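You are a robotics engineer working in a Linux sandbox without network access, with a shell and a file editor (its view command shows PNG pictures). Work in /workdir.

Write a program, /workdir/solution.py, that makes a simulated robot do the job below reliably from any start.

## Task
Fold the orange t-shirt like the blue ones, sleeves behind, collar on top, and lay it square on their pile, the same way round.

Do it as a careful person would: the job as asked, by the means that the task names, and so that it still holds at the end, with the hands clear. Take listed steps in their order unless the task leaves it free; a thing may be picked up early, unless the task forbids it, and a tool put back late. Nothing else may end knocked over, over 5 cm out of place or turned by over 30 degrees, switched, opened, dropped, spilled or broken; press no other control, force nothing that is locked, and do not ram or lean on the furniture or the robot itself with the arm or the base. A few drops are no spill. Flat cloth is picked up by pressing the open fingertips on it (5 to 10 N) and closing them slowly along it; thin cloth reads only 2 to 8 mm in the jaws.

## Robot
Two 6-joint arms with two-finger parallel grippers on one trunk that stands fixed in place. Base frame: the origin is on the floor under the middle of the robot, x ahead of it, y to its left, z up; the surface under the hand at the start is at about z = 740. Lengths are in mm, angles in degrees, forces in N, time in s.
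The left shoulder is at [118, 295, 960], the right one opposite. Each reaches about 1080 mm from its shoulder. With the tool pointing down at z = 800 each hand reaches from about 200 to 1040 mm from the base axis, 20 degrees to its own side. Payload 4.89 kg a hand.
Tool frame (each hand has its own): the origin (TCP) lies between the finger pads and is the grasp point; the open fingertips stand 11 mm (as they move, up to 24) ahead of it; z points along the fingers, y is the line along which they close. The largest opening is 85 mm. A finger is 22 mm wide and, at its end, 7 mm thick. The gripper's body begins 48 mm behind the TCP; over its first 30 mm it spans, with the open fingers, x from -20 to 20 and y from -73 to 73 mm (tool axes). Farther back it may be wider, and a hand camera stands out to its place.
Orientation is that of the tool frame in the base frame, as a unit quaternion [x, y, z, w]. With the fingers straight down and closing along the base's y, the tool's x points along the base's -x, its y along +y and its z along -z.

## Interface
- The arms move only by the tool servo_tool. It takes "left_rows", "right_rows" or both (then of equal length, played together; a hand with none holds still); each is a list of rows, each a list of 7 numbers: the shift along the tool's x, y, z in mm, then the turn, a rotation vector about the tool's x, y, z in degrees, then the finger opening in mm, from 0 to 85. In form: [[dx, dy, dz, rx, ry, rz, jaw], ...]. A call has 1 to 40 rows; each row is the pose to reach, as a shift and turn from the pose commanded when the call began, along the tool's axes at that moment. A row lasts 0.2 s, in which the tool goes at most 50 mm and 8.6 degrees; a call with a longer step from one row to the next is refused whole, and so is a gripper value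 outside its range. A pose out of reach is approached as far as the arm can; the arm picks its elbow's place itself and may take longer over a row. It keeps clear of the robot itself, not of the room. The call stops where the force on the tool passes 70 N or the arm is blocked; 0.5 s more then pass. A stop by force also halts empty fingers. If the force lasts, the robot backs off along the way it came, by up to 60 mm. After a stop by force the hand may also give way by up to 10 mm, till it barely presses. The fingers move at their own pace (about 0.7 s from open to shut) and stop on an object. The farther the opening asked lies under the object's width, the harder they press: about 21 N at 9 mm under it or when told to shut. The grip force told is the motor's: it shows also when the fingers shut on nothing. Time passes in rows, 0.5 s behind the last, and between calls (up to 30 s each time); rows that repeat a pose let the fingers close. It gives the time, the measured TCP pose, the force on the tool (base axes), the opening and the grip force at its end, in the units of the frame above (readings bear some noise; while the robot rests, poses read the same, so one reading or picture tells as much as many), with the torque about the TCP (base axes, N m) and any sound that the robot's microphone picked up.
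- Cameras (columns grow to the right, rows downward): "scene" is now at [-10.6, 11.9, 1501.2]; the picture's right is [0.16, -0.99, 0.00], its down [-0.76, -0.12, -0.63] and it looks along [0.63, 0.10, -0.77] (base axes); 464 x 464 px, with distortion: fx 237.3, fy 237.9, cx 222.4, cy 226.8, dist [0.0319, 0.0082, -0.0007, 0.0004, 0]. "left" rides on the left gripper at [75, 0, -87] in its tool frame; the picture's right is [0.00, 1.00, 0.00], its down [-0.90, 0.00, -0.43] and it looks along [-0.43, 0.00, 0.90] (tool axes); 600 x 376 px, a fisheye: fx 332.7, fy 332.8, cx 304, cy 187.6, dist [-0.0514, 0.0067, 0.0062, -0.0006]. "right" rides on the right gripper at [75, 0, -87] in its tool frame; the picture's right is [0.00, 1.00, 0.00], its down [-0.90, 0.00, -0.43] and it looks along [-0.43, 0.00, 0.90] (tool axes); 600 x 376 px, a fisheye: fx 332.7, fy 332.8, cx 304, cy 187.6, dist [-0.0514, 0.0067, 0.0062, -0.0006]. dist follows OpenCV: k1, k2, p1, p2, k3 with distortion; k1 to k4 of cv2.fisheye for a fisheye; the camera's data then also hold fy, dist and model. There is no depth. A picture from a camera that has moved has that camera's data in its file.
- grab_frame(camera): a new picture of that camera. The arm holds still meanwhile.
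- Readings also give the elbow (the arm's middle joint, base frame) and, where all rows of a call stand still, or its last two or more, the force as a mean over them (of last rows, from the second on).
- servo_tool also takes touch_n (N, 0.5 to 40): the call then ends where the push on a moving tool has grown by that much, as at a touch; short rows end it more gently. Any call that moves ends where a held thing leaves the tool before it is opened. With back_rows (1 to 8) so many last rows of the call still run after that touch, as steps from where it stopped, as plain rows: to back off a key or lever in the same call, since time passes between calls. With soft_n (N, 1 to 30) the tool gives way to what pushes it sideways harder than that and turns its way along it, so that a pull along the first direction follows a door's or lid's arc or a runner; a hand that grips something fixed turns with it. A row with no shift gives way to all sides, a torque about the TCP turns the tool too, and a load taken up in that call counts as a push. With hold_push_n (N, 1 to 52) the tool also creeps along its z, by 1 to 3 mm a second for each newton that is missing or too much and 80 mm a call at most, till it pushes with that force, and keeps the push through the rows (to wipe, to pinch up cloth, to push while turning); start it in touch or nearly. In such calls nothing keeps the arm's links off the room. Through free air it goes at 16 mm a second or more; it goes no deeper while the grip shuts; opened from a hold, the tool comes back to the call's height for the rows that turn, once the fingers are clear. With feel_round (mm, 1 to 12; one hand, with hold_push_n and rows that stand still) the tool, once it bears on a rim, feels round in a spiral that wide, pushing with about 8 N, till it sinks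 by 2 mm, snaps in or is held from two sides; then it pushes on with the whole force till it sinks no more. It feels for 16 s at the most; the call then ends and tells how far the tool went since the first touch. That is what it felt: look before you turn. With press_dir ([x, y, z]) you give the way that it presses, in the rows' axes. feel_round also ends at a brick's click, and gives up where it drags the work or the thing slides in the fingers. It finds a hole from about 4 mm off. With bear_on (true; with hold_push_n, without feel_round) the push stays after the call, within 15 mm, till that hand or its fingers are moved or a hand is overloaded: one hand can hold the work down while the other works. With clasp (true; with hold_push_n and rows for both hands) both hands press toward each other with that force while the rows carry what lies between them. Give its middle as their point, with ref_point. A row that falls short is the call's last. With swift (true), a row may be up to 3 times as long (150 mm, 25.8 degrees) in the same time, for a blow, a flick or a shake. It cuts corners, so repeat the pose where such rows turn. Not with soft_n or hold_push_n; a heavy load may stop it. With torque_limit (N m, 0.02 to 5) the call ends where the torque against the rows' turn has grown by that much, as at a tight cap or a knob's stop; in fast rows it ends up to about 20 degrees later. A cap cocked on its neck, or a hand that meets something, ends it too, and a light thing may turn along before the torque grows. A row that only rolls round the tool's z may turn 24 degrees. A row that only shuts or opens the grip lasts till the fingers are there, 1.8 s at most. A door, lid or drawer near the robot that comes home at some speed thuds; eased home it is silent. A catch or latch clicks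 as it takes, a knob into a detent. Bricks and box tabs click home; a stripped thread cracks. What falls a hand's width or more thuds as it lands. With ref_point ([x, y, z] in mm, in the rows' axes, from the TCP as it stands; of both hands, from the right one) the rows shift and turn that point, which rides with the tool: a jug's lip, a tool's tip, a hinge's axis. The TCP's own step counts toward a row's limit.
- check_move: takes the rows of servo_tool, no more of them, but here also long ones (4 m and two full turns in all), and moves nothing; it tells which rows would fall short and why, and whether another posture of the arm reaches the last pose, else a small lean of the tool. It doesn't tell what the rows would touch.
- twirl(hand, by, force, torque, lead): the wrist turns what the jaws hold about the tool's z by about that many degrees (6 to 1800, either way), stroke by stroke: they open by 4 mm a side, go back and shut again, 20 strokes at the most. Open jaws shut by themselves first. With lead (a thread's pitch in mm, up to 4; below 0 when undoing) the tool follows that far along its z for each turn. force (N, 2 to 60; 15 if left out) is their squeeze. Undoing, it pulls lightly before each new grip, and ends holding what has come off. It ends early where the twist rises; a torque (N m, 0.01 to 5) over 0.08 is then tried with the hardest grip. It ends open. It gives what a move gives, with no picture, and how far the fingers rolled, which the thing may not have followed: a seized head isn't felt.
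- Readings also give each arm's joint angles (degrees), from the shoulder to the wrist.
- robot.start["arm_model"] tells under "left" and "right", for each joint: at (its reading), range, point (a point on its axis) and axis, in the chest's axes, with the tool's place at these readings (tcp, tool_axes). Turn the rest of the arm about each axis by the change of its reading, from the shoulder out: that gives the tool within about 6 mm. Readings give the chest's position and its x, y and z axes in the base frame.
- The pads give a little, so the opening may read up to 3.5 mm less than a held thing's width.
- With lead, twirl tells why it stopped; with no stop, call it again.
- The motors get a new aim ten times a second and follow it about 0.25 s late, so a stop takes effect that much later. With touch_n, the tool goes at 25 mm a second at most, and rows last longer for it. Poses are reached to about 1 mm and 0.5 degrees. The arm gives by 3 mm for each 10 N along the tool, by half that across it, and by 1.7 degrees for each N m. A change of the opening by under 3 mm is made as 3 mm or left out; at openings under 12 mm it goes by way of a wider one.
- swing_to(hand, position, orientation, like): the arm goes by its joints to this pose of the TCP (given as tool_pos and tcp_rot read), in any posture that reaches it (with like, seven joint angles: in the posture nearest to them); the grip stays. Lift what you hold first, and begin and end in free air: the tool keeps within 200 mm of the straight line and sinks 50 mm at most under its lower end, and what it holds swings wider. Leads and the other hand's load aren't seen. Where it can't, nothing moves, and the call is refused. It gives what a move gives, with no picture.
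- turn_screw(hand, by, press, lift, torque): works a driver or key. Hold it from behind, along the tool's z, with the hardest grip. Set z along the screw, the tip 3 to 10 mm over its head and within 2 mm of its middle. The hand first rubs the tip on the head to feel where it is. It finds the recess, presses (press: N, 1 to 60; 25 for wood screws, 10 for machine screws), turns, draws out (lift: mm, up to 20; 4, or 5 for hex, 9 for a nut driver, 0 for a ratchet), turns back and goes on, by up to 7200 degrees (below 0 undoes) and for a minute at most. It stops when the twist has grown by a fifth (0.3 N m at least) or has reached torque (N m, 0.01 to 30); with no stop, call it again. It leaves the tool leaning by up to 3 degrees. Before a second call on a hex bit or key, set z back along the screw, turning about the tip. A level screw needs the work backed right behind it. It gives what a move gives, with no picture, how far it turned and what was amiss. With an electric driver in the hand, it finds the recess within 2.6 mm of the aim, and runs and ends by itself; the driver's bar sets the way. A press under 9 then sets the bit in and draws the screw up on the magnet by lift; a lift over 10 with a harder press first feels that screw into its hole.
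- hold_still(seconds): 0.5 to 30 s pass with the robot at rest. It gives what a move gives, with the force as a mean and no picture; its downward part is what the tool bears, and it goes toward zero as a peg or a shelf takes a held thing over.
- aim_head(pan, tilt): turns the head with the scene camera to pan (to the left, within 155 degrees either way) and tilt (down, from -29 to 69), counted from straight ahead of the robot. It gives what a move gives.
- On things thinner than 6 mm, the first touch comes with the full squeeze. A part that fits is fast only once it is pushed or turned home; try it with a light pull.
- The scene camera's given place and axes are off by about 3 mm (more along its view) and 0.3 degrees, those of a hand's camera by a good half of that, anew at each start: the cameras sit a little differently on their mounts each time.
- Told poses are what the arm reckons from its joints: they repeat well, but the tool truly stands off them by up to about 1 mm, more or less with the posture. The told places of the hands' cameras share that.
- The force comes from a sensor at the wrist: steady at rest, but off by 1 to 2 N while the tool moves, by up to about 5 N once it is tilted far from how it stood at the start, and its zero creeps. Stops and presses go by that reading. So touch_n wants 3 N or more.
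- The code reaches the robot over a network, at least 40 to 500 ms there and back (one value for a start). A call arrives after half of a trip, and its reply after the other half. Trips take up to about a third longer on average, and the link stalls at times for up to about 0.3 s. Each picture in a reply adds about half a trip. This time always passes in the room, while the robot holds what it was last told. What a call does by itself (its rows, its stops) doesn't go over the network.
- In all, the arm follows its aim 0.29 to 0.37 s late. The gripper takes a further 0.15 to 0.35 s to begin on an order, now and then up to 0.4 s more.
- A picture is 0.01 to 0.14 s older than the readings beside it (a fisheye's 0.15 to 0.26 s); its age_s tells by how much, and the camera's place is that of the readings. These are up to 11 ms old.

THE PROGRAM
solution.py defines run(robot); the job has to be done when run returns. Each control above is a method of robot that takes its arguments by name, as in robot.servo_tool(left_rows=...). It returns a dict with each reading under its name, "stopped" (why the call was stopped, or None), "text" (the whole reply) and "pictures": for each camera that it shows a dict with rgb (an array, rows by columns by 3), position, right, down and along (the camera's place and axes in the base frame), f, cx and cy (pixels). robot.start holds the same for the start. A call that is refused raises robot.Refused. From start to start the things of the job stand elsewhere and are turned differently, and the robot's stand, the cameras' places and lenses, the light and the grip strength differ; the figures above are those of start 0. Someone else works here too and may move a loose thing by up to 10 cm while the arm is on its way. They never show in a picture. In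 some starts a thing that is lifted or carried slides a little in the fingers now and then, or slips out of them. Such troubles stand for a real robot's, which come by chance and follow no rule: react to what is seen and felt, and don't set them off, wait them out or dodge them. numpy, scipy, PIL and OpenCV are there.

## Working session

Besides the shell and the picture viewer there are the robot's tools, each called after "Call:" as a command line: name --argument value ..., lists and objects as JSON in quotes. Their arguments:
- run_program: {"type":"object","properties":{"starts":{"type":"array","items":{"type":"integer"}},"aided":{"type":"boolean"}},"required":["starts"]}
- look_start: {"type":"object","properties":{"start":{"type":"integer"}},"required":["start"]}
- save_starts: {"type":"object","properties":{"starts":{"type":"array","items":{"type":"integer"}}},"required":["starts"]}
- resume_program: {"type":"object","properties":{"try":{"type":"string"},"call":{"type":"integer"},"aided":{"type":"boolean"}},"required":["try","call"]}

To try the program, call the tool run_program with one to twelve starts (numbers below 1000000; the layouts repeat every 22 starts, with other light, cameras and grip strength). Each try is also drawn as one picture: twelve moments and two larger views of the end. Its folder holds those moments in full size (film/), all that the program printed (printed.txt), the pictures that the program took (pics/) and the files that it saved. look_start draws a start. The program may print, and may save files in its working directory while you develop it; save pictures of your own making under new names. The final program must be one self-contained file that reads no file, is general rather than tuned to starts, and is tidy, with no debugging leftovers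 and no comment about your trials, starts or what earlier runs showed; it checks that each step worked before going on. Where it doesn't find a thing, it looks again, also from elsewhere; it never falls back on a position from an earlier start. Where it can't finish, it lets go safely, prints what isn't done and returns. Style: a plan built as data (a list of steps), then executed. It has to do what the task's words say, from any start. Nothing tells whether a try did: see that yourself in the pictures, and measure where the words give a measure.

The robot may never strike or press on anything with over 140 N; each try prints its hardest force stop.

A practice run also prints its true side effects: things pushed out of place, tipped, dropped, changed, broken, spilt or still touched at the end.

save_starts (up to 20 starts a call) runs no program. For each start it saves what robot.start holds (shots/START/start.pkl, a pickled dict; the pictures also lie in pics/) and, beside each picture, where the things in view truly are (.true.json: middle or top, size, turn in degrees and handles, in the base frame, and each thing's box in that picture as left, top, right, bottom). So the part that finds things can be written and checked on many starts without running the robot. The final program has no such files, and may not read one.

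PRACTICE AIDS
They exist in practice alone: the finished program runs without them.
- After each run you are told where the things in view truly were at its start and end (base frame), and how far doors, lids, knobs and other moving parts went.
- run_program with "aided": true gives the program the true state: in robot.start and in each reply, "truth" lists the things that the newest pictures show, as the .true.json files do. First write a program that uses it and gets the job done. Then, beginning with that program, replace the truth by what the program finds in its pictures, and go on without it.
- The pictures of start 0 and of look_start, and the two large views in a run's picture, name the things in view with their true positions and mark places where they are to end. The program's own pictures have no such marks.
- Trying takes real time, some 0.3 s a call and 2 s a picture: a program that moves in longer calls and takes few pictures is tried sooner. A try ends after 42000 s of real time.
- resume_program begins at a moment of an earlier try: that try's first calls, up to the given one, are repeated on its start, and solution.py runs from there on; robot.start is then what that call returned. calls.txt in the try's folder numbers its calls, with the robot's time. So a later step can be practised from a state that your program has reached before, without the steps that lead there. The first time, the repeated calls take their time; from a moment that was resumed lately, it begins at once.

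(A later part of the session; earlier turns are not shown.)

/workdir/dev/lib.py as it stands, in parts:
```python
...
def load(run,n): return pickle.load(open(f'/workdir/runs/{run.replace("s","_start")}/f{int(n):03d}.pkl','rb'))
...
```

```bash
cd /workdir; cat dev/sheet.py dev/zoom.py dev/lib.py; for s in 0 29; do echo == $s; grep -v truth runs/010_start$s/log.txt | cut -c1-170 | head -50; done
```

```text
import sys,glob,cv2,numpy as np
# usage: sheet.py cols size files...
cols,size=int(sys.argv[1]),int(sys.argv[2]); ims=[]
for f in sys.argv[3:]:
    im=cv2.imread(f)
    if im is None: continue
    s=size/max(im.shape[:2]); im=cv2.resize(im,None,fx=s,fy=s,interpolation=cv2.INTER_AREA if s<1 else cv2.INTER_CUBIC)
    t=np.zeros((size,size,3),np.uint8); t[:im.shape[0],:im.shape[1]]=im[:size,:size]
    cv2.putText(t,f.replace('runs/','').replace('start','s').replace('pics/','').replace('.png','')[-32:],(3,size-5),0,0.42,(0,255,255),1); ims.append(t)
while len(ims)%cols: ims.append(np.zeros((size,size,3),np.uint8))
cv2.imwrite('/workdir/pics/a.png',np.vstack([np.hstack(ims[i:i+cols]) for i in range(0,len(ims),cols)]))
import sys,pickle,glob
# zoom.py cols size span z file[:x,y] ...  -> top views from raw pictures; 'raw' z shows the picture itself
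exec(''.join(open(f'/workdir/dev/{n}.py').read() for n in ('a_base','b_see','c_shirt')))
cols,size,span=int(sys.argv[1]),int(sys.argv[2]),float(sys.argv[3]); ims=[]
for a in sys.argv[4:]:
    run,n,z=a.split(':'); p,t=pickle.load(open(f'/workdir/runs/{run.replace("s","_start")}/f{int(n):03d}.pkl','rb'))
    if z=='raw':
        im=p['rgb']; h,w=im.shape[:2]; im=cv2.resize(im,(size,size*h//w)); im=np.vstack([im,np.zeros((size-len(im),size,3),'u1')])
    else:
        v=View(p,float(z)); m=garment(v,v.orange); q=MAP_PLACES[m if m is not None else v.orange]; c=(q.min(0)+q.max(0))/2
        g=c+np.stack(np.meshgrid(*[np.linspace(span/2,-span/2,size)]*2,indexing='ij'),-1)
        im=cv2.remap(p['rgb'],project(p,np.dstack([g,np.full((size,size),float(z))])),None,cv2.INTER_CUBIC)
        px=lambda q:((c-np.array(q)[...,:2])/span*size+size/2)[...,::-1].round().astype('i4')
        for x in t or []:
            if 'neck' in x:
                for k in x['own_corners']+[x['neck']]: cv2.circle(im,tuple(map(int,px(k))),2,(0,255,0),-1)
            elif x['centre'][2]>760: cv2.polylines(im,[px(Frame(x['centre'][:2],direction(x['yaw']),x['size'][:2]).corners())],True,(0,255,0),1)
    im=im[:,:,::-1].copy(); cv2.putText(im,a,(3,size-5),0,.45,(0,0,255)); ims.append(im)
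while len(ims)%cols: ims.append(ims[0]*0)
cv2.imwrite('/workdir/pics/a.png',np.vstack([np.hstack(ims[i:i+cols]) for i in range(0,len(ims),cols)]))
import sys,pickle,glob,re,json,time
exec(''.join(open(f'/workdir/dev/{n}.py').read() for n in ('a_base','b_see','c_shirt','d_move','e_work','f_jobs')))
np.set_printoptions(linewidth=250,suppress=True)
def load(run,n): return pickle.load(open(f'/workdir/runs/{run.replace("s","_start")}/f{int(n):03d}.pkl','rb'))
def sight(run,ns,z):
    vs=[View(load(run,n)[0],z) for n in ns]
    ms=[garment(v,v.orange) for v in vs]
    m=blobs(np.any([v.orange&m for v,m in zip(vs,ms)],0)&np.all([v.orange|~v.seen for v in vs],0),1000)[0]; m=ndimage.binary_fill_holes(m)
    return Sight(m,outline(m),vs)
def edges(F,b,at,axis=0):
    q=F.local(b); out=[]
    for a in at:
        w=q[abs(q[:,axis]-a)<3,1-axis]; out.append((int(w.max()),int(w.min())) if len(w) else None)
    return out
== 0
   {'at': 150, 'skew': 24, 'wide': 0, 'half': 'hem', 'over': 0, 'arch': 0.8, 'span': 84, 'bite': 30, 'tilt': 0, 'drag': 12, 'lean': 50}
#1 2s t=2.6 n=5 l[299,189,1313] F[-0.5,0.6,-0.3] w85.1 r[299,-229,1314] F[-0.7,-0.1,-0.2] w85.1 
#2 3s t=3.9 n=0 
#3 pic scene
#4 8s t=8.0 n=8 l[371,-87,1264] F[0.2,0.4,0.5] w85.1 r[541,-211,1131] F[0.1,0.2,0.1] w85.1 
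#5 pic right
#6 pic left
#7 13s t=12.1 n=7 l[373,267,1264] F[-0.6,-0.6,-0.5] w85.1 r[372,12,1264] F[-0.3,-0.1,-0.2] w85.1 
#8 pic left
#9 pic right
   shoulder 26.3 0.0 142 -1
   SETBACK the hands cannot reach to a corner of the shirt
#10 17s t=14.5 n=1 l[356,252,1263] F[0.2,-0.2,0.1] w85.1 r[355,-2,1263] F[-0.4,0.1,-0.3] w85.1 
#11 pic left
#12 pic right
   shoulder 26.4 0.0 143 -1
   SETBACK the hands cannot reach to a corner of the shirt
#13 22s t=16.8 n=1 l[355,252,1264] F[0.8,0.6,0.0] w85.1 r[355,-2,1264] F[0.0,0.0,0.0] w85.1 
#14 pic left
#15 pic right
   shoulder 26.1 0.0 142 -1
   SETBACK the hands cannot reach to a corner of the shirt
== 29
   {'at': 165, 'skew': 12, 'wide': 4, 'half': 'top', 'over': 4, 'arch': 0.5, 'span': 84, 'bite': 22, 'tilt': 15, 'drag': 0, 'lean': 50}
#1 2s t=2.5 n=4 l[299,190,1314] F[0.0,-1.1,-0.7] w85.1 r[300,-230,1314] F[0.9,0.4,-0.4] w85.1 
#2 3s t=3.8 n=0 
#3 pic scene
#4 6s t=7.3 n=6 l[292,-152,1265] F[1.0,-0.9,-1.1] w85.1 r[492,-320,1134] F[0.2,0.1,0.6] w85.1 
#5 pic right
#6 pic left
#7 12s t=11.5 n=7 l[332,202,1264] F[0.1,-0.7,-1.4] w85.1 r[332,-53,1263] F[0.2,0.5,0.1] w85.1 
#8 pic left
#9 pic right
   shoulder 26.6 0.0 143 -1
#10 16s t=13.8 n=4 l[432,132,872] F[0.2,-0.7,-0.6] w40.0 
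#11 pic left
   unmoved 0 0
#12 30s t=15.7 n=4 l[433,132,764] F[-0.2,0.0,4.5] w40.0 
#13 97s t=18.7 n=2 l[433,131,766] F[0.5,-2.1,9.8] w5.5 
#14 169s t=22.1 n=13 l[474,-80,1394] F[0.5,-0.9,-2.9] w5.5 
#15 268s t=27.2 n=21 l[475,552,843] F[0.4,-1.1,-0.5] w5.5 
#16 292s t=28.4 n=1 r[259,23,1263] F[0.9,0.4,0.0] w85.1 
#17 pic right
   SETBACK the hands cannot reach to the trailing corner
#18 345s t=30.8 n=5 r[360,-419,1163] F[0.7,0.3,0.4] w85.1 
#19 376s t=32.4 n=1 l[475,552,844] F[-0.2,-0.5,-0.7] w40.3 
#20 394s t=34.1 n=4 l[475,552,969] F[-0.1,-0.6,-0.9] w40.3 
#21 396s t=37.0 n=6 l[321,499,1263] F[0.4,-0.8,-1.3] w85.1 r[285,194,1260] F[0.3,0.2,-0.1] w85.1 
#22 pic left
#23 pic right
   shoulder 8.7 0.033 23 1
#24 400s t=40.0 n=5 r[555,328,870] F[0.9,-0.1,0.1] w40.0 
#25 pic right
   unmoved 0 8
#26 426s t=41.9 n=4 r[556,331,768] F[-1.2,-1.3,12.2] w40.3 
#27 511s t=44.3 n=2 r[556,331,771] F[1.5,-0.4,11.7] w6.7 
#28 638s t=48.8 n=13 r[479,-89,1394] F[-0.1,0.0,-0.3] w6.3 
#29 740s t=52.3 n=14 r[478,182,884] F[0.4,0.1,0.3] w6.3 
#30 788s t=54.0 n=1 r[478,183,884] F[0.5,-0.4,0.8] w50.0 
#31 808s t=55.7 n=5 r[478,182,1009] F[0.2,0.2,0.0] w50.0 
   SETBACK the shirt had to be fetched from out of the left hand's reach
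#32 810s t=57.7 n=5 l[233,216,1262] F[0.0,-1.0,-1.0] w85.1 r[257,25,1263] F[-0.2,0.3,-0.9] w85.1 
#33 pic left
#34 pic right
   shoulder 28.5 0.0 146 -1
#35 814s t=60.2 n=5 l[498,261,872] F[0.9,-0.7,-0.9] w40.0 
#36 pic left
   unmoved 0 0
#37 845s t=62.1 n=4 l[500,262,767] F[-1.4,2.8,14.7] w42.2 
#38 910s t=63.9 n=2 l[499,261,768] F[1.2,-0.3,5.2] w0.0 
#39 962s t=65.7 n=2 l[499,261,786] F[0.1,-0.5,-0.7] w40.0 
#40 1007s t=67.1 n=3 l[499,261,769] F[-3.3,-0.4,19.3] w41.4 
#41 1073s t=68.8 n=2 l[499,261,771] F[-0.9,2.1,10.1] w2.2 
```

```bash
cd /workdir && ls runs/010_start7/ | head -70 | tr '\n' ' '; python3 dev/sheet.py 6 300 $(for s in 7 12 11 15 16; do ls runs/010_start$s/s*_tail.png runs/010_start$s/s002_fit.png runs/010_start$s/s004_fit.png runs/010_start$s/s006_fit.png runs/010_start$s/s*half.png runs/010_start$s/s*end.png; done)
```

```text
calls.txt f003.pkl f005.pkl f006.pkl f008.pkl f009.pkl f011.pkl f017.pkl f019.pkl f028.pkl f029.pkl f031.pkl f032.pkl f040.pkl f041.pkl f043.pkl f044.pkl f048.pkl f049.pkl f053.pkl f054.pkl f056.pkl f057.pkl f061.pkl f062.pkl f066.pkl f067.pkl f069.pkl f070.pkl f074.pkl f075.pkl f079.pkl f080.pkl f082.pkl f083.pkl f085.pkl f086.pkl f090.pkl f091.pkl f092.pkl f094.pkl f095.pkl f099.pkl f100.pkl film film.png log.txt pics printed.txt s001_tail.png s002_fit.png s003_fit.png s004_fit.png s005_fit.png s006_fit.png s007_fit.png s008_half.png s009_end.png solution.py 
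```

View /workdir/pics/a.png

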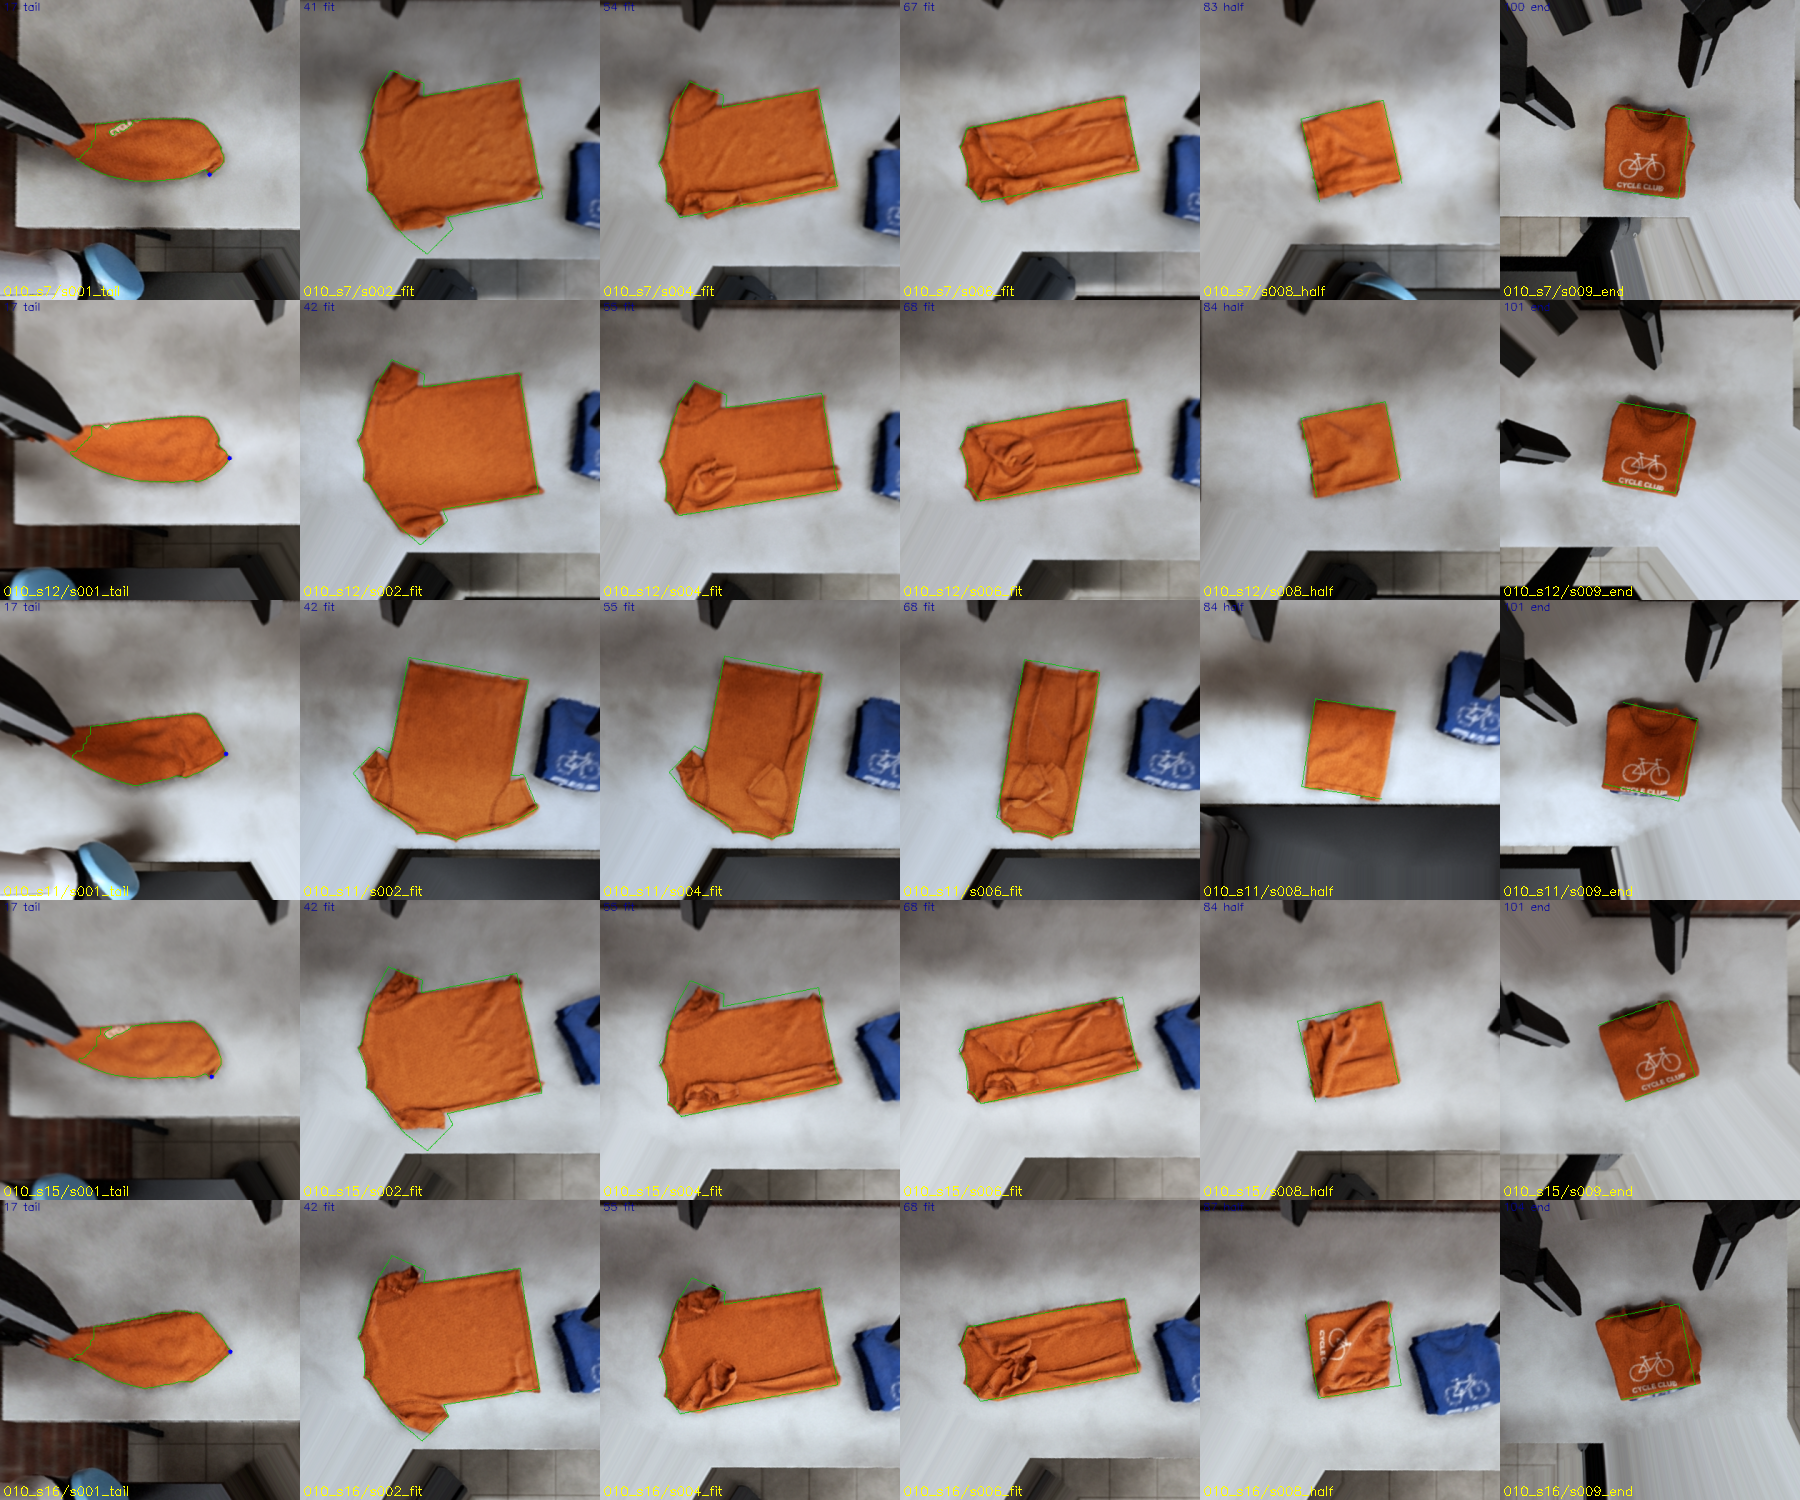

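```bash
cd /workdir && python3 dev/zoom.py 5 360 360 010s7:99:792 010s12:100:792 010s11:100:792 010s15:100:792 010s16:103:792 010s7:100:raw 010s12:101:raw 010s11:101:raw 010s15:101:raw 010s16:104:raw; python3 - <<'E'
import pickle
for s,n in ((7,99),(12,100),(11,100),(15,100),(16,103)):
    p,t=pickle.load(open(f'/workdir/runs/010_start{s}/f{n:03d}.pkl','rb'))
    print(s,[{k:v for k,v in x.items() if k in('centre','size','yaw','top_z')} for x in t])
E
for s in 7 12 11 15 16; do grep -E "packet|cost|gap|misses" runs/010_start$s/log.txt | cut -c1-220; echo; done
```

```text
7 [{'centre': [485.0, -273.0, 795.0], 'top_z': 823.0}, {'centre': [481.0, -264.0, 771.0], 'size': [215.0, 244.0, 21.0], 'yaw': -93.0}, {'centre': [490.0, -265.0, 750.0], 'size': [215.0, 244.0, 21.0], 'yaw': -96.0}]
12 [{'centre': [589.0, -421.0, 793.0], 'top_z': 817.0}, {'centre': [596.0, -413.0, 771.0], 'size': [215.0, 244.0, 21.0], 'yaw': -98.0}, {'centre': [606.0, -417.0, 750.0], 'size': [215.0, 244.0, 21.0], 'yaw': -100.0}]
11 [{'centre': [474.0, -276.0, 787.0], 'top_z': 811.0}, {'centre': [465.0, -256.0, 771.0], 'size': [215.0, 244.0, 21.0], 'yaw': -90.0}, {'centre': [474.0, -256.0, 750.0], 'size': [215.0, 244.0, 21.0], 'yaw': -94.0}]
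15 [{'centre': [660.0, -398.0, 795.0], 'top_z': 820.0}, {'centre': [652.0, -385.0, 771.0], 'size': [215.0, 244.0, 21.0], 'yaw': -69.0}, {'centre': [661.0, -374.0, 750.0], 'size': [215.0, 244.0, 21.0], 'yaw': -72.0}]
16 [{'centre': [620.0, -312.0, 789.0], 'top_z': 811.0}, {'centre': [604.0, -303.0, 771.0], 'size': [215.0, 244.0, 21.0], 'yaw': -74.0}, {'centre': [615.0, -290.0, 750.0], 'size': [215.0, 244.0, 21.0], 'yaw': -77.0}]
   gap 413 1.6
   misses [ 6.  7. 16. 34. 86.]
   cost 3.6 [('l', array([-79.,   0.,   0.]), array([-79., -34.,  -7.])), ('r', array([101.,   0.,   0.]), array([101., -34.,  -7.]))]
   misses [ 4.  4.  6.  9. 16.]
   cost 4.3 [('l', array([-78.,   0.,  -0.]), array([-78.,  34.,   7.])), ('r', array([102.,   0.,  -0.]), array([102.,  34.,   7.]))]
   misses [ 2.  3.  3.  5. 15.]
   cost 17.1 [('l', array([12., -0.,  0.]), array([ 12.,   5., -24.])), ('r', array([12., 15.,  3.]), array([12., 14., -7.]))]
   packet [236. 238.] pile [ 485. -272.] -8.0 [229. 211.] 771.0
   cost 42.4 [('l', array([13., -3., 15.]), array([82., 50., -7.])), ('r', array([13., 11., 18.]), array([82.,  2., 15.]))]

   gap 487 2.0
   misses [ 2.  3.  5.  9. 26.]
   cost 3.2 [('l', array([-81.,   0.,   0.]), array([-81., -35.,  -5.])), ('r', array([99.,  0.,  0.]), array([ 99., -35.,  -5.]))]
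   misses [ 3.  3.  4.  8. 16.]
   cost 4.3 [('l', array([-81.,   0.,  -0.]), array([-81.,  35.,   6.])), ('r', array([99.,  0., -0.]), array([99., 35.,  6.]))]
   misses [1. 2. 3. 4. 6.]
   cost 12.2 [('l', array([10., -0.,  0.]), array([ 10., -10., -27.])), ('r', array([10., 15.,  3.]), array([ 10.,  19., -22.]))]
   packet [240. 223.] pile [ 602. -416.] -10.0 [225. 207.] 778.0
   cost 17.3 [('l', array([11., -0.,  0.]), array([ 80.,  27., -20.])), ('r', array([11., 15.,  3.]), array([80., 32., 10.]))]

   gap 488 2.1
   misses [ 5.  6.  9. 12. 26.]
   cost 2.8 [('l', array([-11.,   0.,   0.]), array([-11.,  -7., -34.])), ('r', array([-11.,   0.,   0.]), array([-11.,  -7., -34.]))]
   misses [ 3.  4.  5. 14. 26.]
   cost 1.9 [('l', array([-11.,   0.,  -0.]), array([-11.,   6.,  34.])), ('r', array([-11.,   0.,  -0.]), array([-11.,   6.,  34.]))]
   misses [ 2.  3.  4.  9. 15.]
   cost 27.7 [('l', array([-100.,   -0.,    0.]), array([-100.,    0.,    0.])), ('r', array([80., -0.,  0.]), array([80., 25., -4.]))]
   packet [248. 227.] pile [ 474. -280.] -13.2 [234. 215.] 764.0
   cost 37.0 [('l', array([-99., -30.,   5.]), array([-103.,   49.,  -11.])), ('r', array([ 81., -30.,   5.]), array([77.,  0.,  0.]))]

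   gap 420 2.3
   misses [ 5.  6.  9. 22. 64.]
   cost 3.5 [('l', array([-78.,   0.,   0.]), array([-78., -34.,  -7.])), ('r', array([102.,   0.,   0.]), array([102., -34.,  -7.]))]
   misses [ 6.  8. 13. 19. 30.]
   cost 4.3 [('l', array([-79.,   0.,  -0.]), array([-79.,  34.,   7.])), ('r', array([101.,   0.,  -0.]), array([101.,  34.,   7.]))]
   misses [ 3.  3.  5.  7. 20.]
   cost 14.2 [('l', array([12., 15.,  3.]), array([ 12., -10., -26.])), ('r', array([12., 15.,  3.]), array([ 12.,  20., -22.]))]
   packet [239. 230.] pile [ 658. -383.] 19.6 [227. 208.] 778.0
   cost 32.7 [('l', array([ 13., -15.,  -3.]), array([110.,  29.,  -6.])), ('r', array([13., -0.,  0.]), array([110.,  47.,  17.]))]

   gap 486 1.9
   misses [ 4.  5.  7. 17. 45.]
   cost 3.3 [('l', array([-81.,   0.,   0.]), array([-81., -35.,  -6.])), ('r', array([99.,  0.,  0.]), array([ 99., -35.,  -6.]))]
   misses [ 2.  3.  4.  9. 39.]
   cost 4.3 [('l', array([-80.,   0.,  -0.]), array([-80.,  34.,   6.])), ('r', array([100.,   0.,  -0.]), array([100.,  34.,   6.]))]
   misses [ 2.  3.  3.  4. 10.]
   cost 18.7 [('l', array([ 10., -15.,  -3.]), array([10., -3., 11.])), ('r', array([10., 15.,  3.]), array([10., -4., 25.]))]
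   packet [234. 238.] pile [ 617. -305.] 11.5 [230. 212.] 769.0
   cost 35.0 [('l', array([  9., -15.,  -2.]), array([101.,  52.,  -5.])), ('r', array([9., 0., 0.]), array([101.,  24.,   5.]))]
```

View /workdir/pics/a.png

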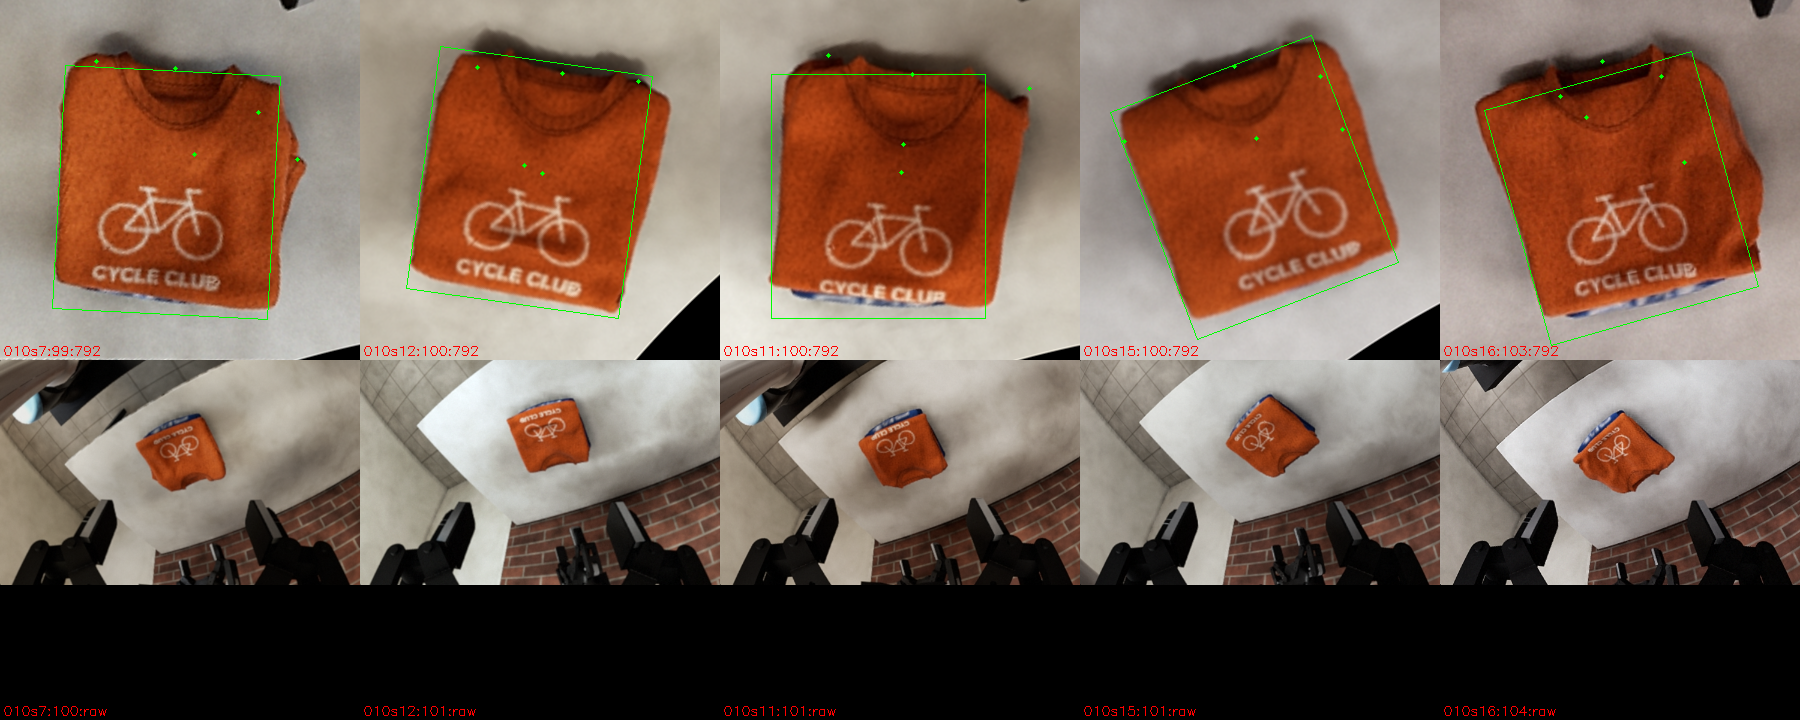

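```bash
cd /workdir && for s in 38 19 21 1; do echo == $s; grep -vE "pic|unmoved" runs/010_start$s/log.txt | uniq | cut -c1-150 | sed -n '7,32p'; done
```

```text
== 38
#7 12s t=11.0 n=4 l[425,153,1263] F[-0.2,-1.1,0.4] w85.3 r[423,-102,1264] F[0.6,0.1,-0.4] w85.3 
     truth [[535, 27, 742], [606, -15, 745], [611, -72, 741], [551, 98, 741]] [715.0, -1.0, 749.0] 0.18 828.0
   shoulder 26.9 0.0 142 -1
#10 17s t=15.3 n=5 r[534,95,872] F[0.2,-0.5,0.1] w40.7 
     truth [[535, 27, 742], [606, -15, 745], [611, -72, 741], [551, 98, 741]] [715.0, -1.0, 749.0] 0.18 828.0
#12 34s t=17.5 n=4 r[536,95,764] F[0.3,-0.4,4.1] w40.7 
#13 75s t=19.4 n=2 r[537,96,766] F[0.6,0.8,9.3] w4.7 
#14 151s t=23.0 n=13 r[495,-129,1390] F[1.1,1.3,-2.4] w4.3 
#15 229s t=26.7 n=14 r[498,137,879] F[0.7,1.1,-1.2] w4.3 
#16 258s t=28.5 n=1 r[498,137,879] F[0.6,1.2,-1.3] w50.0 
#17 265s t=30.4 n=5 r[482,115,994] F[0.5,1.2,-1.1] w50.0 
   SETBACK the shirt had to be fetched from out of the left hand's reach
#18 266s t=32.1 n=4 l[288,246,1263] F[0.0,-1.2,0.5] w85.3 r[288,-10,1263] F[0.7,0.6,-1.9] w85.3 
     truth [[471, 103, 742], [463, 14, 741], [490, -80, 741], [535, 205, 746]] [554.0, 78.0, 742.0] 0.26 818.0
   shoulder 10.4 0.0 100 1
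#21 270s t=35.1 n=5 l[513,217,872] F[-0.1,-0.6,-0.5] w39.6 
     truth [[471, 103, 742], [463, 14, 741], [490, -80, 741], [535, 205, 746]] [554.0, 78.0, 742.0] 0.26 818.0
#23 285s t=37.4 n=4 l[515,217,762] F[-0.8,0.3,4.0] w40.0 
#24 334s t=40.1 n=2 l[514,217,764] F[-1.3,-3.2,8.7] w4.0 
#25 417s t=43.8 n=14 l[499,-114,1391] F[0.1,-0.8,-0.4] w4.0 
#26 558s t=48.9 n=21 l[510,520,844] F[-0.1,-0.7,0.2] w3.6 
#27 597s t=50.1 n=1 r[288,-9,1263] F[0.5,0.6,-1.0] w85.3 
     truth [[496, 308, 742], [499, 160, 742], [492, 103, 742], [528, 509, 827]] [600.0, 301.0, 744.0] 0.35 852.0
#29 675s t=52.7 n=5 r[511,96,872] F[0.2,-0.7,0.2] w32.0 
     truth [[496, 308, 742], [499, 160, 742], [492, 103, 742], [528, 509, 827]] [600.0, 301.0, 744.0] 0.35 852.0
#31 747s t=54.9 n=4 r[512,98,766] F[0.4,-0.1,6.4] w32.4 
== 19
#7 12s t=10.3 n=3 l[440,100,1264] F[0.2,-0.2,0.0] w85.3 r[438,-153,1264] F[-0.6,-0.2,0.7] w85.3 
     truth [[562, 8, 742], [618, -52, 745], [607, -108, 741], [596, 71, 741]] [727.0, -68.0, 749.0] 0.18 828.0
   shoulder 29.4 0.0 144 -1
#10 16s t=13.6 n=4 l[584,73,873] F[0.5,0.3,-0.1] w40.5 
     truth [[562, 8, 742], [618, -52, 745], [607, -108, 741], [596, 71, 741]] [727.0, -68.0, 749.0] 0.18 828.0
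#12 31s t=15.6 n=4 l[584,74,765] F[-0.6,1.2,6.9] w40.8 
#13 171s t=21.6 n=2 l[585,73,767] F[-1.8,-0.2,10.2] w5.9 
#14 242s t=25.1 n=12 l[546,-94,1393] F[-0.2,-0.3,-0.5] w5.9 
#15 326s t=29.9 n=20 l[554,538,842] F[0.3,-0.7,0.3] w5.9 
#16 369s t=32.0 n=2 r[332,10,1265] F[-0.1,-0.3,0.9] w85.3 
     truth [[540, 337, 742], [503, 144, 741], [636, 118, 741], [565, 530, 822]] [605.0, 330.0, 745.0] 0.37 846.0
#18 441s t=35.2 n=5 r[631,121,874] F[-0.5,0.0,0.1] w32.1 
     truth [[540, 337, 742], [503, 144, 741], [636, 118, 741], [565, 530, 822]] [605.0, 330.0, 745.0] 0.37 846.0
#20 497s t=37.2 n=4 r[632,120,766] F[-1.0,-0.6,6.5] w32.4 
#21 690s t=43.2 n=2 r[632,121,767] F[-1.7,-0.8,7.5] w3.2 
#22 803s t=47.0 n=10 l[394,361,1153] F[-0.2,-0.1,0.0] w5.9 r[394,-63,1154] F[-0.1,0.5,-0.3] w3.2 
#23 829s t=48.0 n=1 l[394,380,1153] F[0.3,-0.7,-0.6] w5.9 r[394,-81,1153] F[-0.7,1.1,0.0] w3.2 
#24 856s t=49.1 n=1 l[393,389,1154] F[0.3,-1.0,-0.5] w5.9 r[394,-92,1154] F[-0.6,1.7,0.2] w3.2 
#25 884s t=50.1 n=1 l[394,400,1154] F[0.6,-2.3,-0.8] w5.9 r[394,-101,1154] F[-0.3,2.5,-0.2] w3.2 
   gap 501 2.4
#26 973s t=53.5 n=13 l[764,393,777] F[-0.3,-1.3,0.2] w5.9 r[764,-96,776] F[-0.6,1.4,0.1] w3.2 
#27 1015s t=55.1 n=1 l[764,395,776] F[0.2,-0.3,0.4] w40.0 r[764,-96,776] F[-0.6,0.3,0.2] w40.5 
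#28 1043s t=57.0 n=5 l[764,395,901] F[0.4,0.5,-0.3] w40.0 r[764,-97,901] F[-0.5,0.4,-0.4] w40.5 
#29 1045s t=59.8 n=5 l[392,277,1263] F[0.0,-0.3,0.1] w85.3 r[397,23,1264] F[-0.6,0.0,0.2] w84.8 
     truth [[480, 382, 743], [441, 77, 742], [764, -96, 749], [766, 378, 755]] [670.0, 157.0, 742.0] 0.69 780.0
   shoulder 8.1 0.016 62 -1
== 21
#7 12s t=11.5 n=3 l[409,92,1263] F[-0.9,-0.8,0.5] w85.0 r[409,-163,1263] F[0.4,0.0,-0.1] w85.0 
     truth [[535, -4, 742], [589, -67, 745], [576, -122, 741], [572, 58, 741]] [698.0, -87.0, 749.0] 0.18 828.0
   shoulder 29.6 0.0 145 -1
#10 17s t=15.4 n=4 l[562,58,872] F[-0.1,0.5,0.4] w40.6 
     truth [[535, -4, 742], [589, -67, 745], [576, -122, 741], [572, 58, 741]] [698.0, -87.0, 749.0] 0.18 828.0
#12 33s t=17.8 n=4 l[562,58,765] F[-0.3,0.5,5.7] w40.6 
#13 112s t=21.3 n=2 l[562,57,766] F[-0.9,-1.5,10.3] w5.1 
#14 185s t=24.6 n=12 l[549,-95,1392] F[-1.4,-1.2,-2.2] w5.1 
#15 285s t=29.8 n=21 l[557,536,844] F[0.0,-0.9,0.4] w5.1 
#16 332s t=32.0 n=2 r[335,8,1264] F[1.0,0.0,0.1] w85.0 
     truth [[566, 371, 742], [498, 156, 742], [509, 123, 743], [564, 530, 824]] [636.0, 335.0, 754.0] 0.33 849.0
#18 406s t=35.5 n=5 r[604,160,875] F[0.0,-0.7,0.4] w31.6 
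     truth [[566, 371, 742], [498, 156, 742], [509, 123, 743], [564, 530, 824]] [636.0, 335.0, 754.0] 0.33 849.0
#20 475s t=37.9 n=4 r[604,159,765] F[0.2,-0.2,4.1] w32.0 
#21 577s t=40.8 n=2 r[604,159,766] F[-0.4,-1.4,6.9] w3.1 
#22 670s t=43.6 n=9 l[396,336,1154] F[-0.5,0.0,-1.0] w4.7 r[396,-43,1155] F[0.5,-0.1,-0.4] w2.7 
#23 738s t=45.7 n=1 l[396,354,1154] F[-0.2,-1.9,-0.1] w4.7 r[396,-62,1153] F[0.3,1.5,0.2] w2.7 
   gap 416 1.7
#24 858s t=49.2 n=13 l[766,349,776] F[-0.7,-0.8,0.5] w4.7 r[766,-58,777] F[-0.3,0.2,0.7] w2.7 
#25 910s t=51.0 n=1 l[767,350,776] F[-0.1,-1.0,0.7] w40.2 r[766,-57,777] F[-0.2,-0.5,0.2] w40.2 
#26 943s t=53.0 n=5 l[766,350,901] F[-0.5,-0.7,-0.2] w40.2 r[767,-59,901] F[0.5,-0.5,0.3] w40.2 
#27 944s t=55.0 n=5 l[395,274,1263] F[-0.2,-0.7,-0.2] w85.0 r[395,17,1263] F[0.8,-0.5,-0.1] w85.0 
     truth [[475, 329, 742], [476, -7, 754], [688, -94, 741], [769, 341, 755]] [621.0, 169.0, 742.0] 0.62 778.0
   shoulder 9.5 0.032 59 1
   SETBACK the collar has not come to lie open
#30 948s t=57.3 n=1 l[416,271,1264] F[-1.5,-0.6,-0.1] w85.0 r[417,17,1264] F[0.3,0.1,0.6] w85.0 
== 1
#7 11s t=8.2 n=4 l[284,8,1263] F[-0.4,0.4,0.4] w85.1 r[284,-247,1263] F[-0.8,0.8,0.3] w85.1 
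     truth [[416, -103, 742], [484, -150, 745], [485, -207, 741], [436, -34, 741]] [594.0, -143.0, 749.0] 0.18 828.0
   shoulder 27.3 0.0 142 -1
#10 14s t=10.3 n=4 l[418,-28,872] F[-0.4,-0.4,0.2] w39.6 
     truth [[416, -103, 742], [484, -150, 745], [485, -207, 741], [436, -34, 741]] [594.0, -143.0, 749.0] 0.18 828.0
#12 27s t=12.1 n=4 l[420,-30,764] F[-1.3,1.4,7.3] w40.0 
#13 88s t=14.8 n=2 l[420,-30,766] F[-0.1,-0.8,9.5] w4.8 
#14 162s t=18.2 n=13 l[471,-314,1386] F[-1.3,1.2,-0.8] w4.4 
#15 266s t=23.3 n=20 l[482,310,842] F[-1.1,-0.8,-0.6] w4.4 
#16 286s t=24.3 n=1 r[259,-216,1263] F[-0.2,-0.1,0.4] w85.1 
     truth [[547, 86, 741], [423, -69, 742], [459, -95, 741], [494, 302, 816]] [548.0, 97.0, 742.0] 0.28 848.0
#18 331s t=26.4 n=5 r[509,-74,872] F[1.0,0.4,0.1] w31.4 
     truth [[547, 87, 741], [423, -69, 742], [459, -95, 741], [494, 302, 816]] [549.0, 98.0, 742.0] 0.28 848.0
#20 372s t=28.2 n=4 r[512,-75,766] F[-0.4,0.2,9.6] w31.8 
#21 577s t=34.1 n=2 r[512,-74,767] F[0.9,1.7,8.2] w4.4 
#22 695s t=37.4 n=9 l[379,116,1153] F[0.1,-0.1,-0.9] w4.4 r[379,-273,1153] F[0.1,0.2,-0.5] w3.0 
#23 730s t=38.4 n=1 l[379,133,1154] F[-0.1,-2.6,-0.6] w4.4 r[380,-290,1153] F[-0.6,3.1,-0.1] w3.0 
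   gap 424 2.8
#24 850s t=41.8 n=13 l[750,127,776] F[-1.1,-1.2,0.0] w4.4 r[750,-283,776] F[-0.5,1.2,0.1] w3.0 
#25 896s t=43.5 n=1 l[750,128,776] F[-0.4,0.1,0.0] w40.3 r[750,-284,776] F[-0.5,0.4,0.3] w40.0 
#26 927s t=45.2 n=5 l[749,128,900] F[-0.1,0.1,-0.5] w40.3 r[750,-285,901] F[-0.4,0.0,0.0] w40.0 
#27 929s t=47.0 n=5 l[380,51,1263] F[-0.6,0.0,0.1] w85.1 r[379,-208,1263] F[-0.7,-0.2,0.4] w84.7 
     truth [[465, 50, 751], [514, -282, 742], [679, -330, 744], [742, 114, 749]] [594.0, -62.0, 745.0] 0.58 778.0
   shoulder 9.3 0.028 62 1
   SETBACK the collar has not come to lie open
#30 932s t=48.5 n=1 l[412,27,1264] F[-1.1,0.5,0.0] w85.1 r[412,-228,1264] F[-0.5,0.0,-0.6] w84.7 
```

```bash
cd /workdir && for s in 38 19 21 1 7 12 11 15 16; do echo -n "$s: "; grep -E "pic|shoulder|gap" runs/010_start$s/log.txt | awk '/gap/{g=1;c=0} g&&/pic/{c++; if(c==1)printf "%s ",$1} g&&/shoulder/{printf "%s | ", $0; g=0}'; echo; done; python3 dev/zoom.py 5 360 760 010s19:17:744 010s21:17:744 010s1:17:744 010s29:17:744 010s38:28:744 010s19:30:744 010s21:28:744 010s1:28:744 010s7:28:744 010s12:29:744  010s11:29:744 010s15:29:744 010s16:30:744
```

```text
38: #40    shoulder 9.0 0.004 66 1 | 
19: #30    shoulder 8.1 0.016 62 -1 | #67    shoulder 13.4 0.0 52 -1 | 
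21: #28    shoulder 9.5 0.032 59 1 | 
1: #28    shoulder 9.3 0.028 62 1 | #66    shoulder 14.1 0.0 100 -1 | 
7: #28    shoulder 2.4 0.0 9 1 | 
12: #29    shoulder 2.7 0.0 4 1 | 
11: #29    shoulder 2.1 0.0 2 1 | 
15: #29    shoulder 2.3 0.0 6 1 | 
16: #29    shoulder 1.1 0.0 9 1 | 
```

```bash
cd /workdir && python3 dev/zoom.py 5 360 760 010s19:17:744 010s21:17:744 010s1:17:744 010s29:17:744 010s38:28:744 010s19:30:744 010s21:28:744 010s1:28:744 010s7:28:744 010s38:40:744 010s12:29:744  010s11:29:744 010s15:29:744 010s16:29:744 010s19:67:744
```

```text
(no output)
```

View /workdir/pics/a.png

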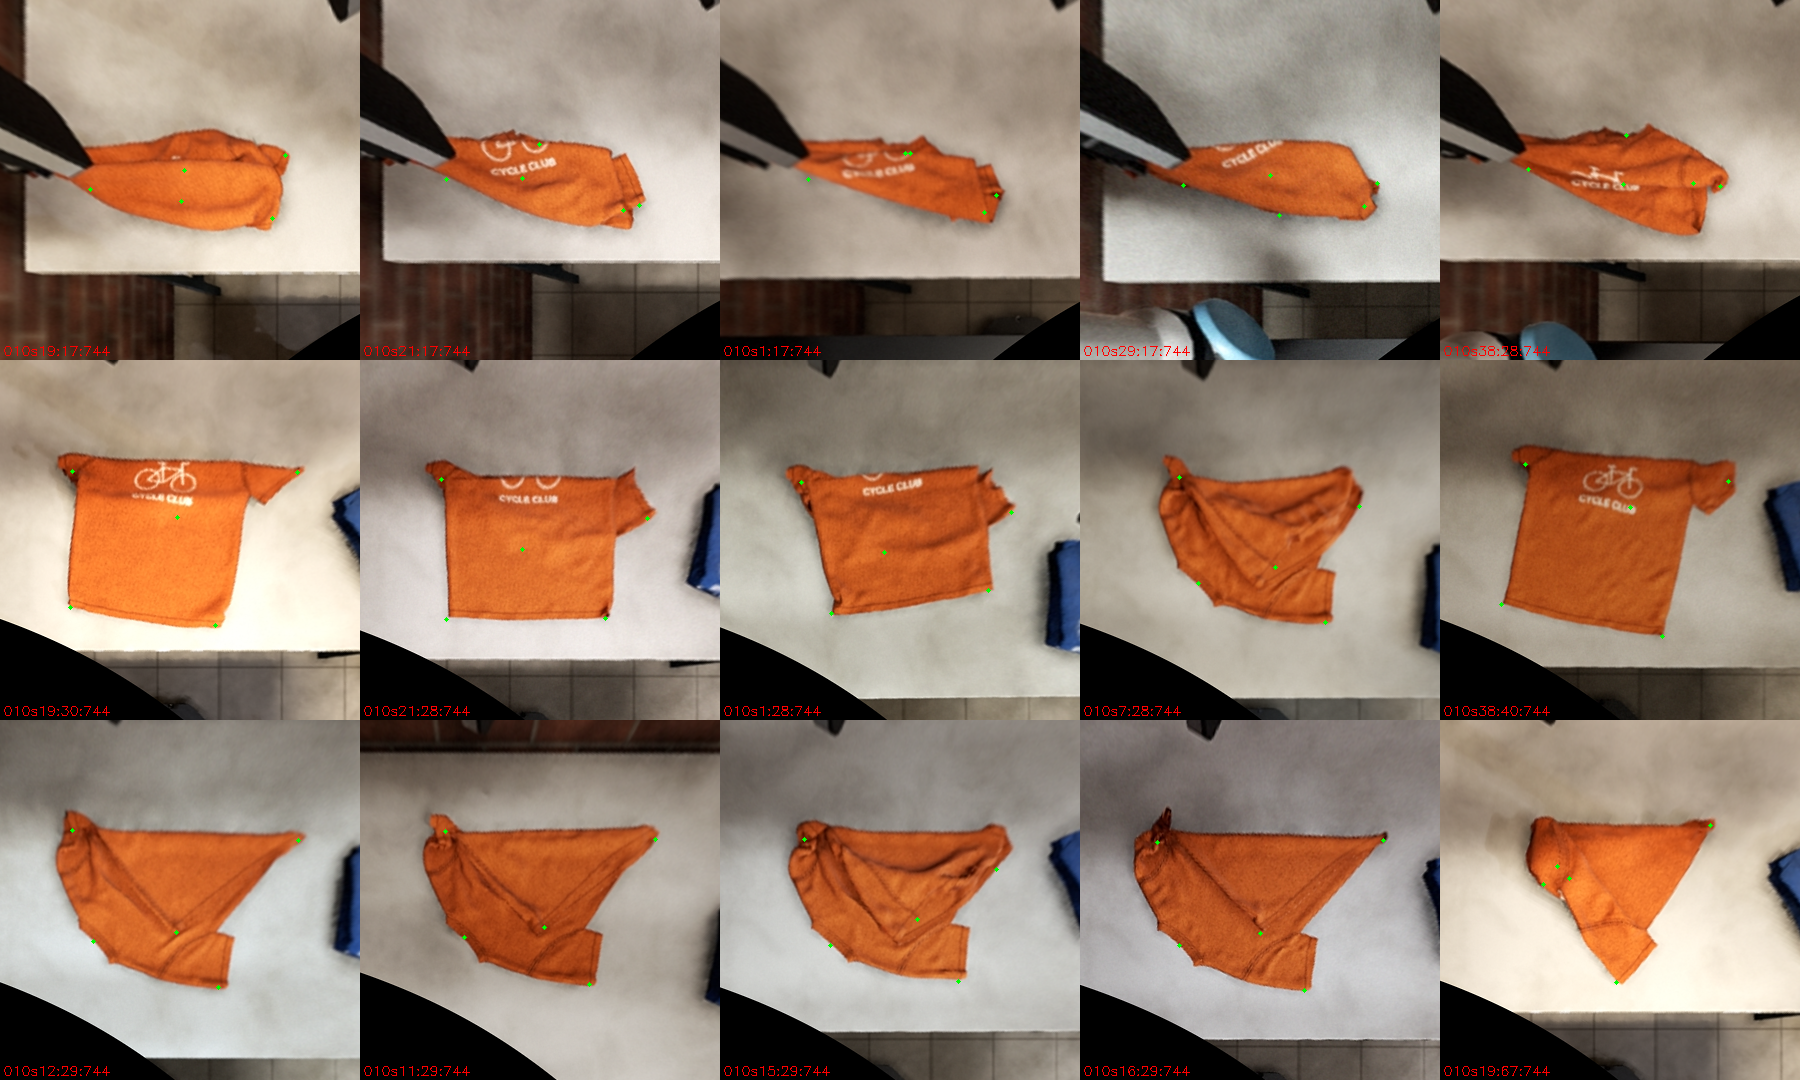

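```bash
cd /workdir && grep -n pic runs/010_start12/log.txt | awk '{printf "%s%s ", $1,$3}' | sed 's/[0-9]*://g'; python3 dev/zoom.py 4 450 620 010s12:41:744 010s12:54:746 010s12:67:748 010s12:83:755 010s11:41:744 010s11:54:746 010s11:67:748 010s11:83:755  010s12:49:raw 010s12:62:raw 010s12:75:raw 010s12:95:raw; for s in 7 12 11 15 16; do grep truth runs/010_start$s/log.txt | awk '{printf "%s ", $NF}' ; echo; done
```

```text
#3scene #5right #6left #8left #9right #11left #17right #19right #29left #30right #32left #33right #41left #42right #44left #45right #49left #50right #54left #55right #57left #58right #62left #63right #67left #68right #70left #71right #75left #76right #80right #81left #83left #84right #86left #87right #91left #92right #93scene #95left #96right #100right #101left 828.0 828.0 828.0 828.0 828.0 828.0 845.0 845.0 791.0 791.0 791.0 791.0 769.0 769.0 769.0 769.0 778.0 778.0 776.0 776.0 776.0 776.0 777.0 777.0 774.0 774.0 774.0 774.0 779.0 779.0 778.0 778.0 778.0 778.0 778.0 778.0 1048.0 1048.0 1048.0 823.0 823.0 823.0 823.0 
828.0 828.0 828.0 828.0 828.0 828.0 846.0 846.0 784.0 784.0 784.0 784.0 766.0 766.0 766.0 766.0 774.0 774.0 768.0 768.0 768.0 768.0 771.0 771.0 775.0 775.0 775.0 775.0 780.0 780.0 775.0 775.0 775.0 775.0 775.0 775.0 1061.0 1061.0 1061.0 816.0 816.0 817.0 817.0 
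828.0 828.0 828.0 828.0 828.0 828.0 846.0 846.0 783.0 783.0 783.0 783.0 765.0 765.0 765.0 765.0 766.0 766.0 765.0 765.0 765.0 765.0 779.0 779.0 778.0 778.0 778.0 778.0 785.0 785.0 782.0 782.0 782.0 782.0 782.0 782.0 1044.0 1044.0 1044.0 810.0 809.0 811.0 811.0 
828.0 828.0 828.0 828.0 828.0 828.0 847.0 847.0 781.0 781.0 781.0 781.0 769.0 769.0 769.0 769.0 782.0 782.0 782.0 782.0 782.0 782.0 777.0 777.0 776.0 776.0 776.0 776.0 795.0 795.0 789.0 789.0 789.0 789.0 789.0 789.0 1056.0 1056.0 1056.0 821.0 821.0 820.0 820.0 
828.0 828.0 828.0 828.0 828.0 828.0 846.0 845.0 793.0 793.0 793.0 793.0 766.0 766.0 766.0 766.0 792.0 792.0 791.0 791.0 791.0 791.0 789.0 789.0 790.0 790.0 790.0 790.0 785.0 785.0 797.0 797.0 797.0 797.0 797.0 797.0 1043.0 1043.0 1043.0 809.0 808.0 811.0 811.0 
```

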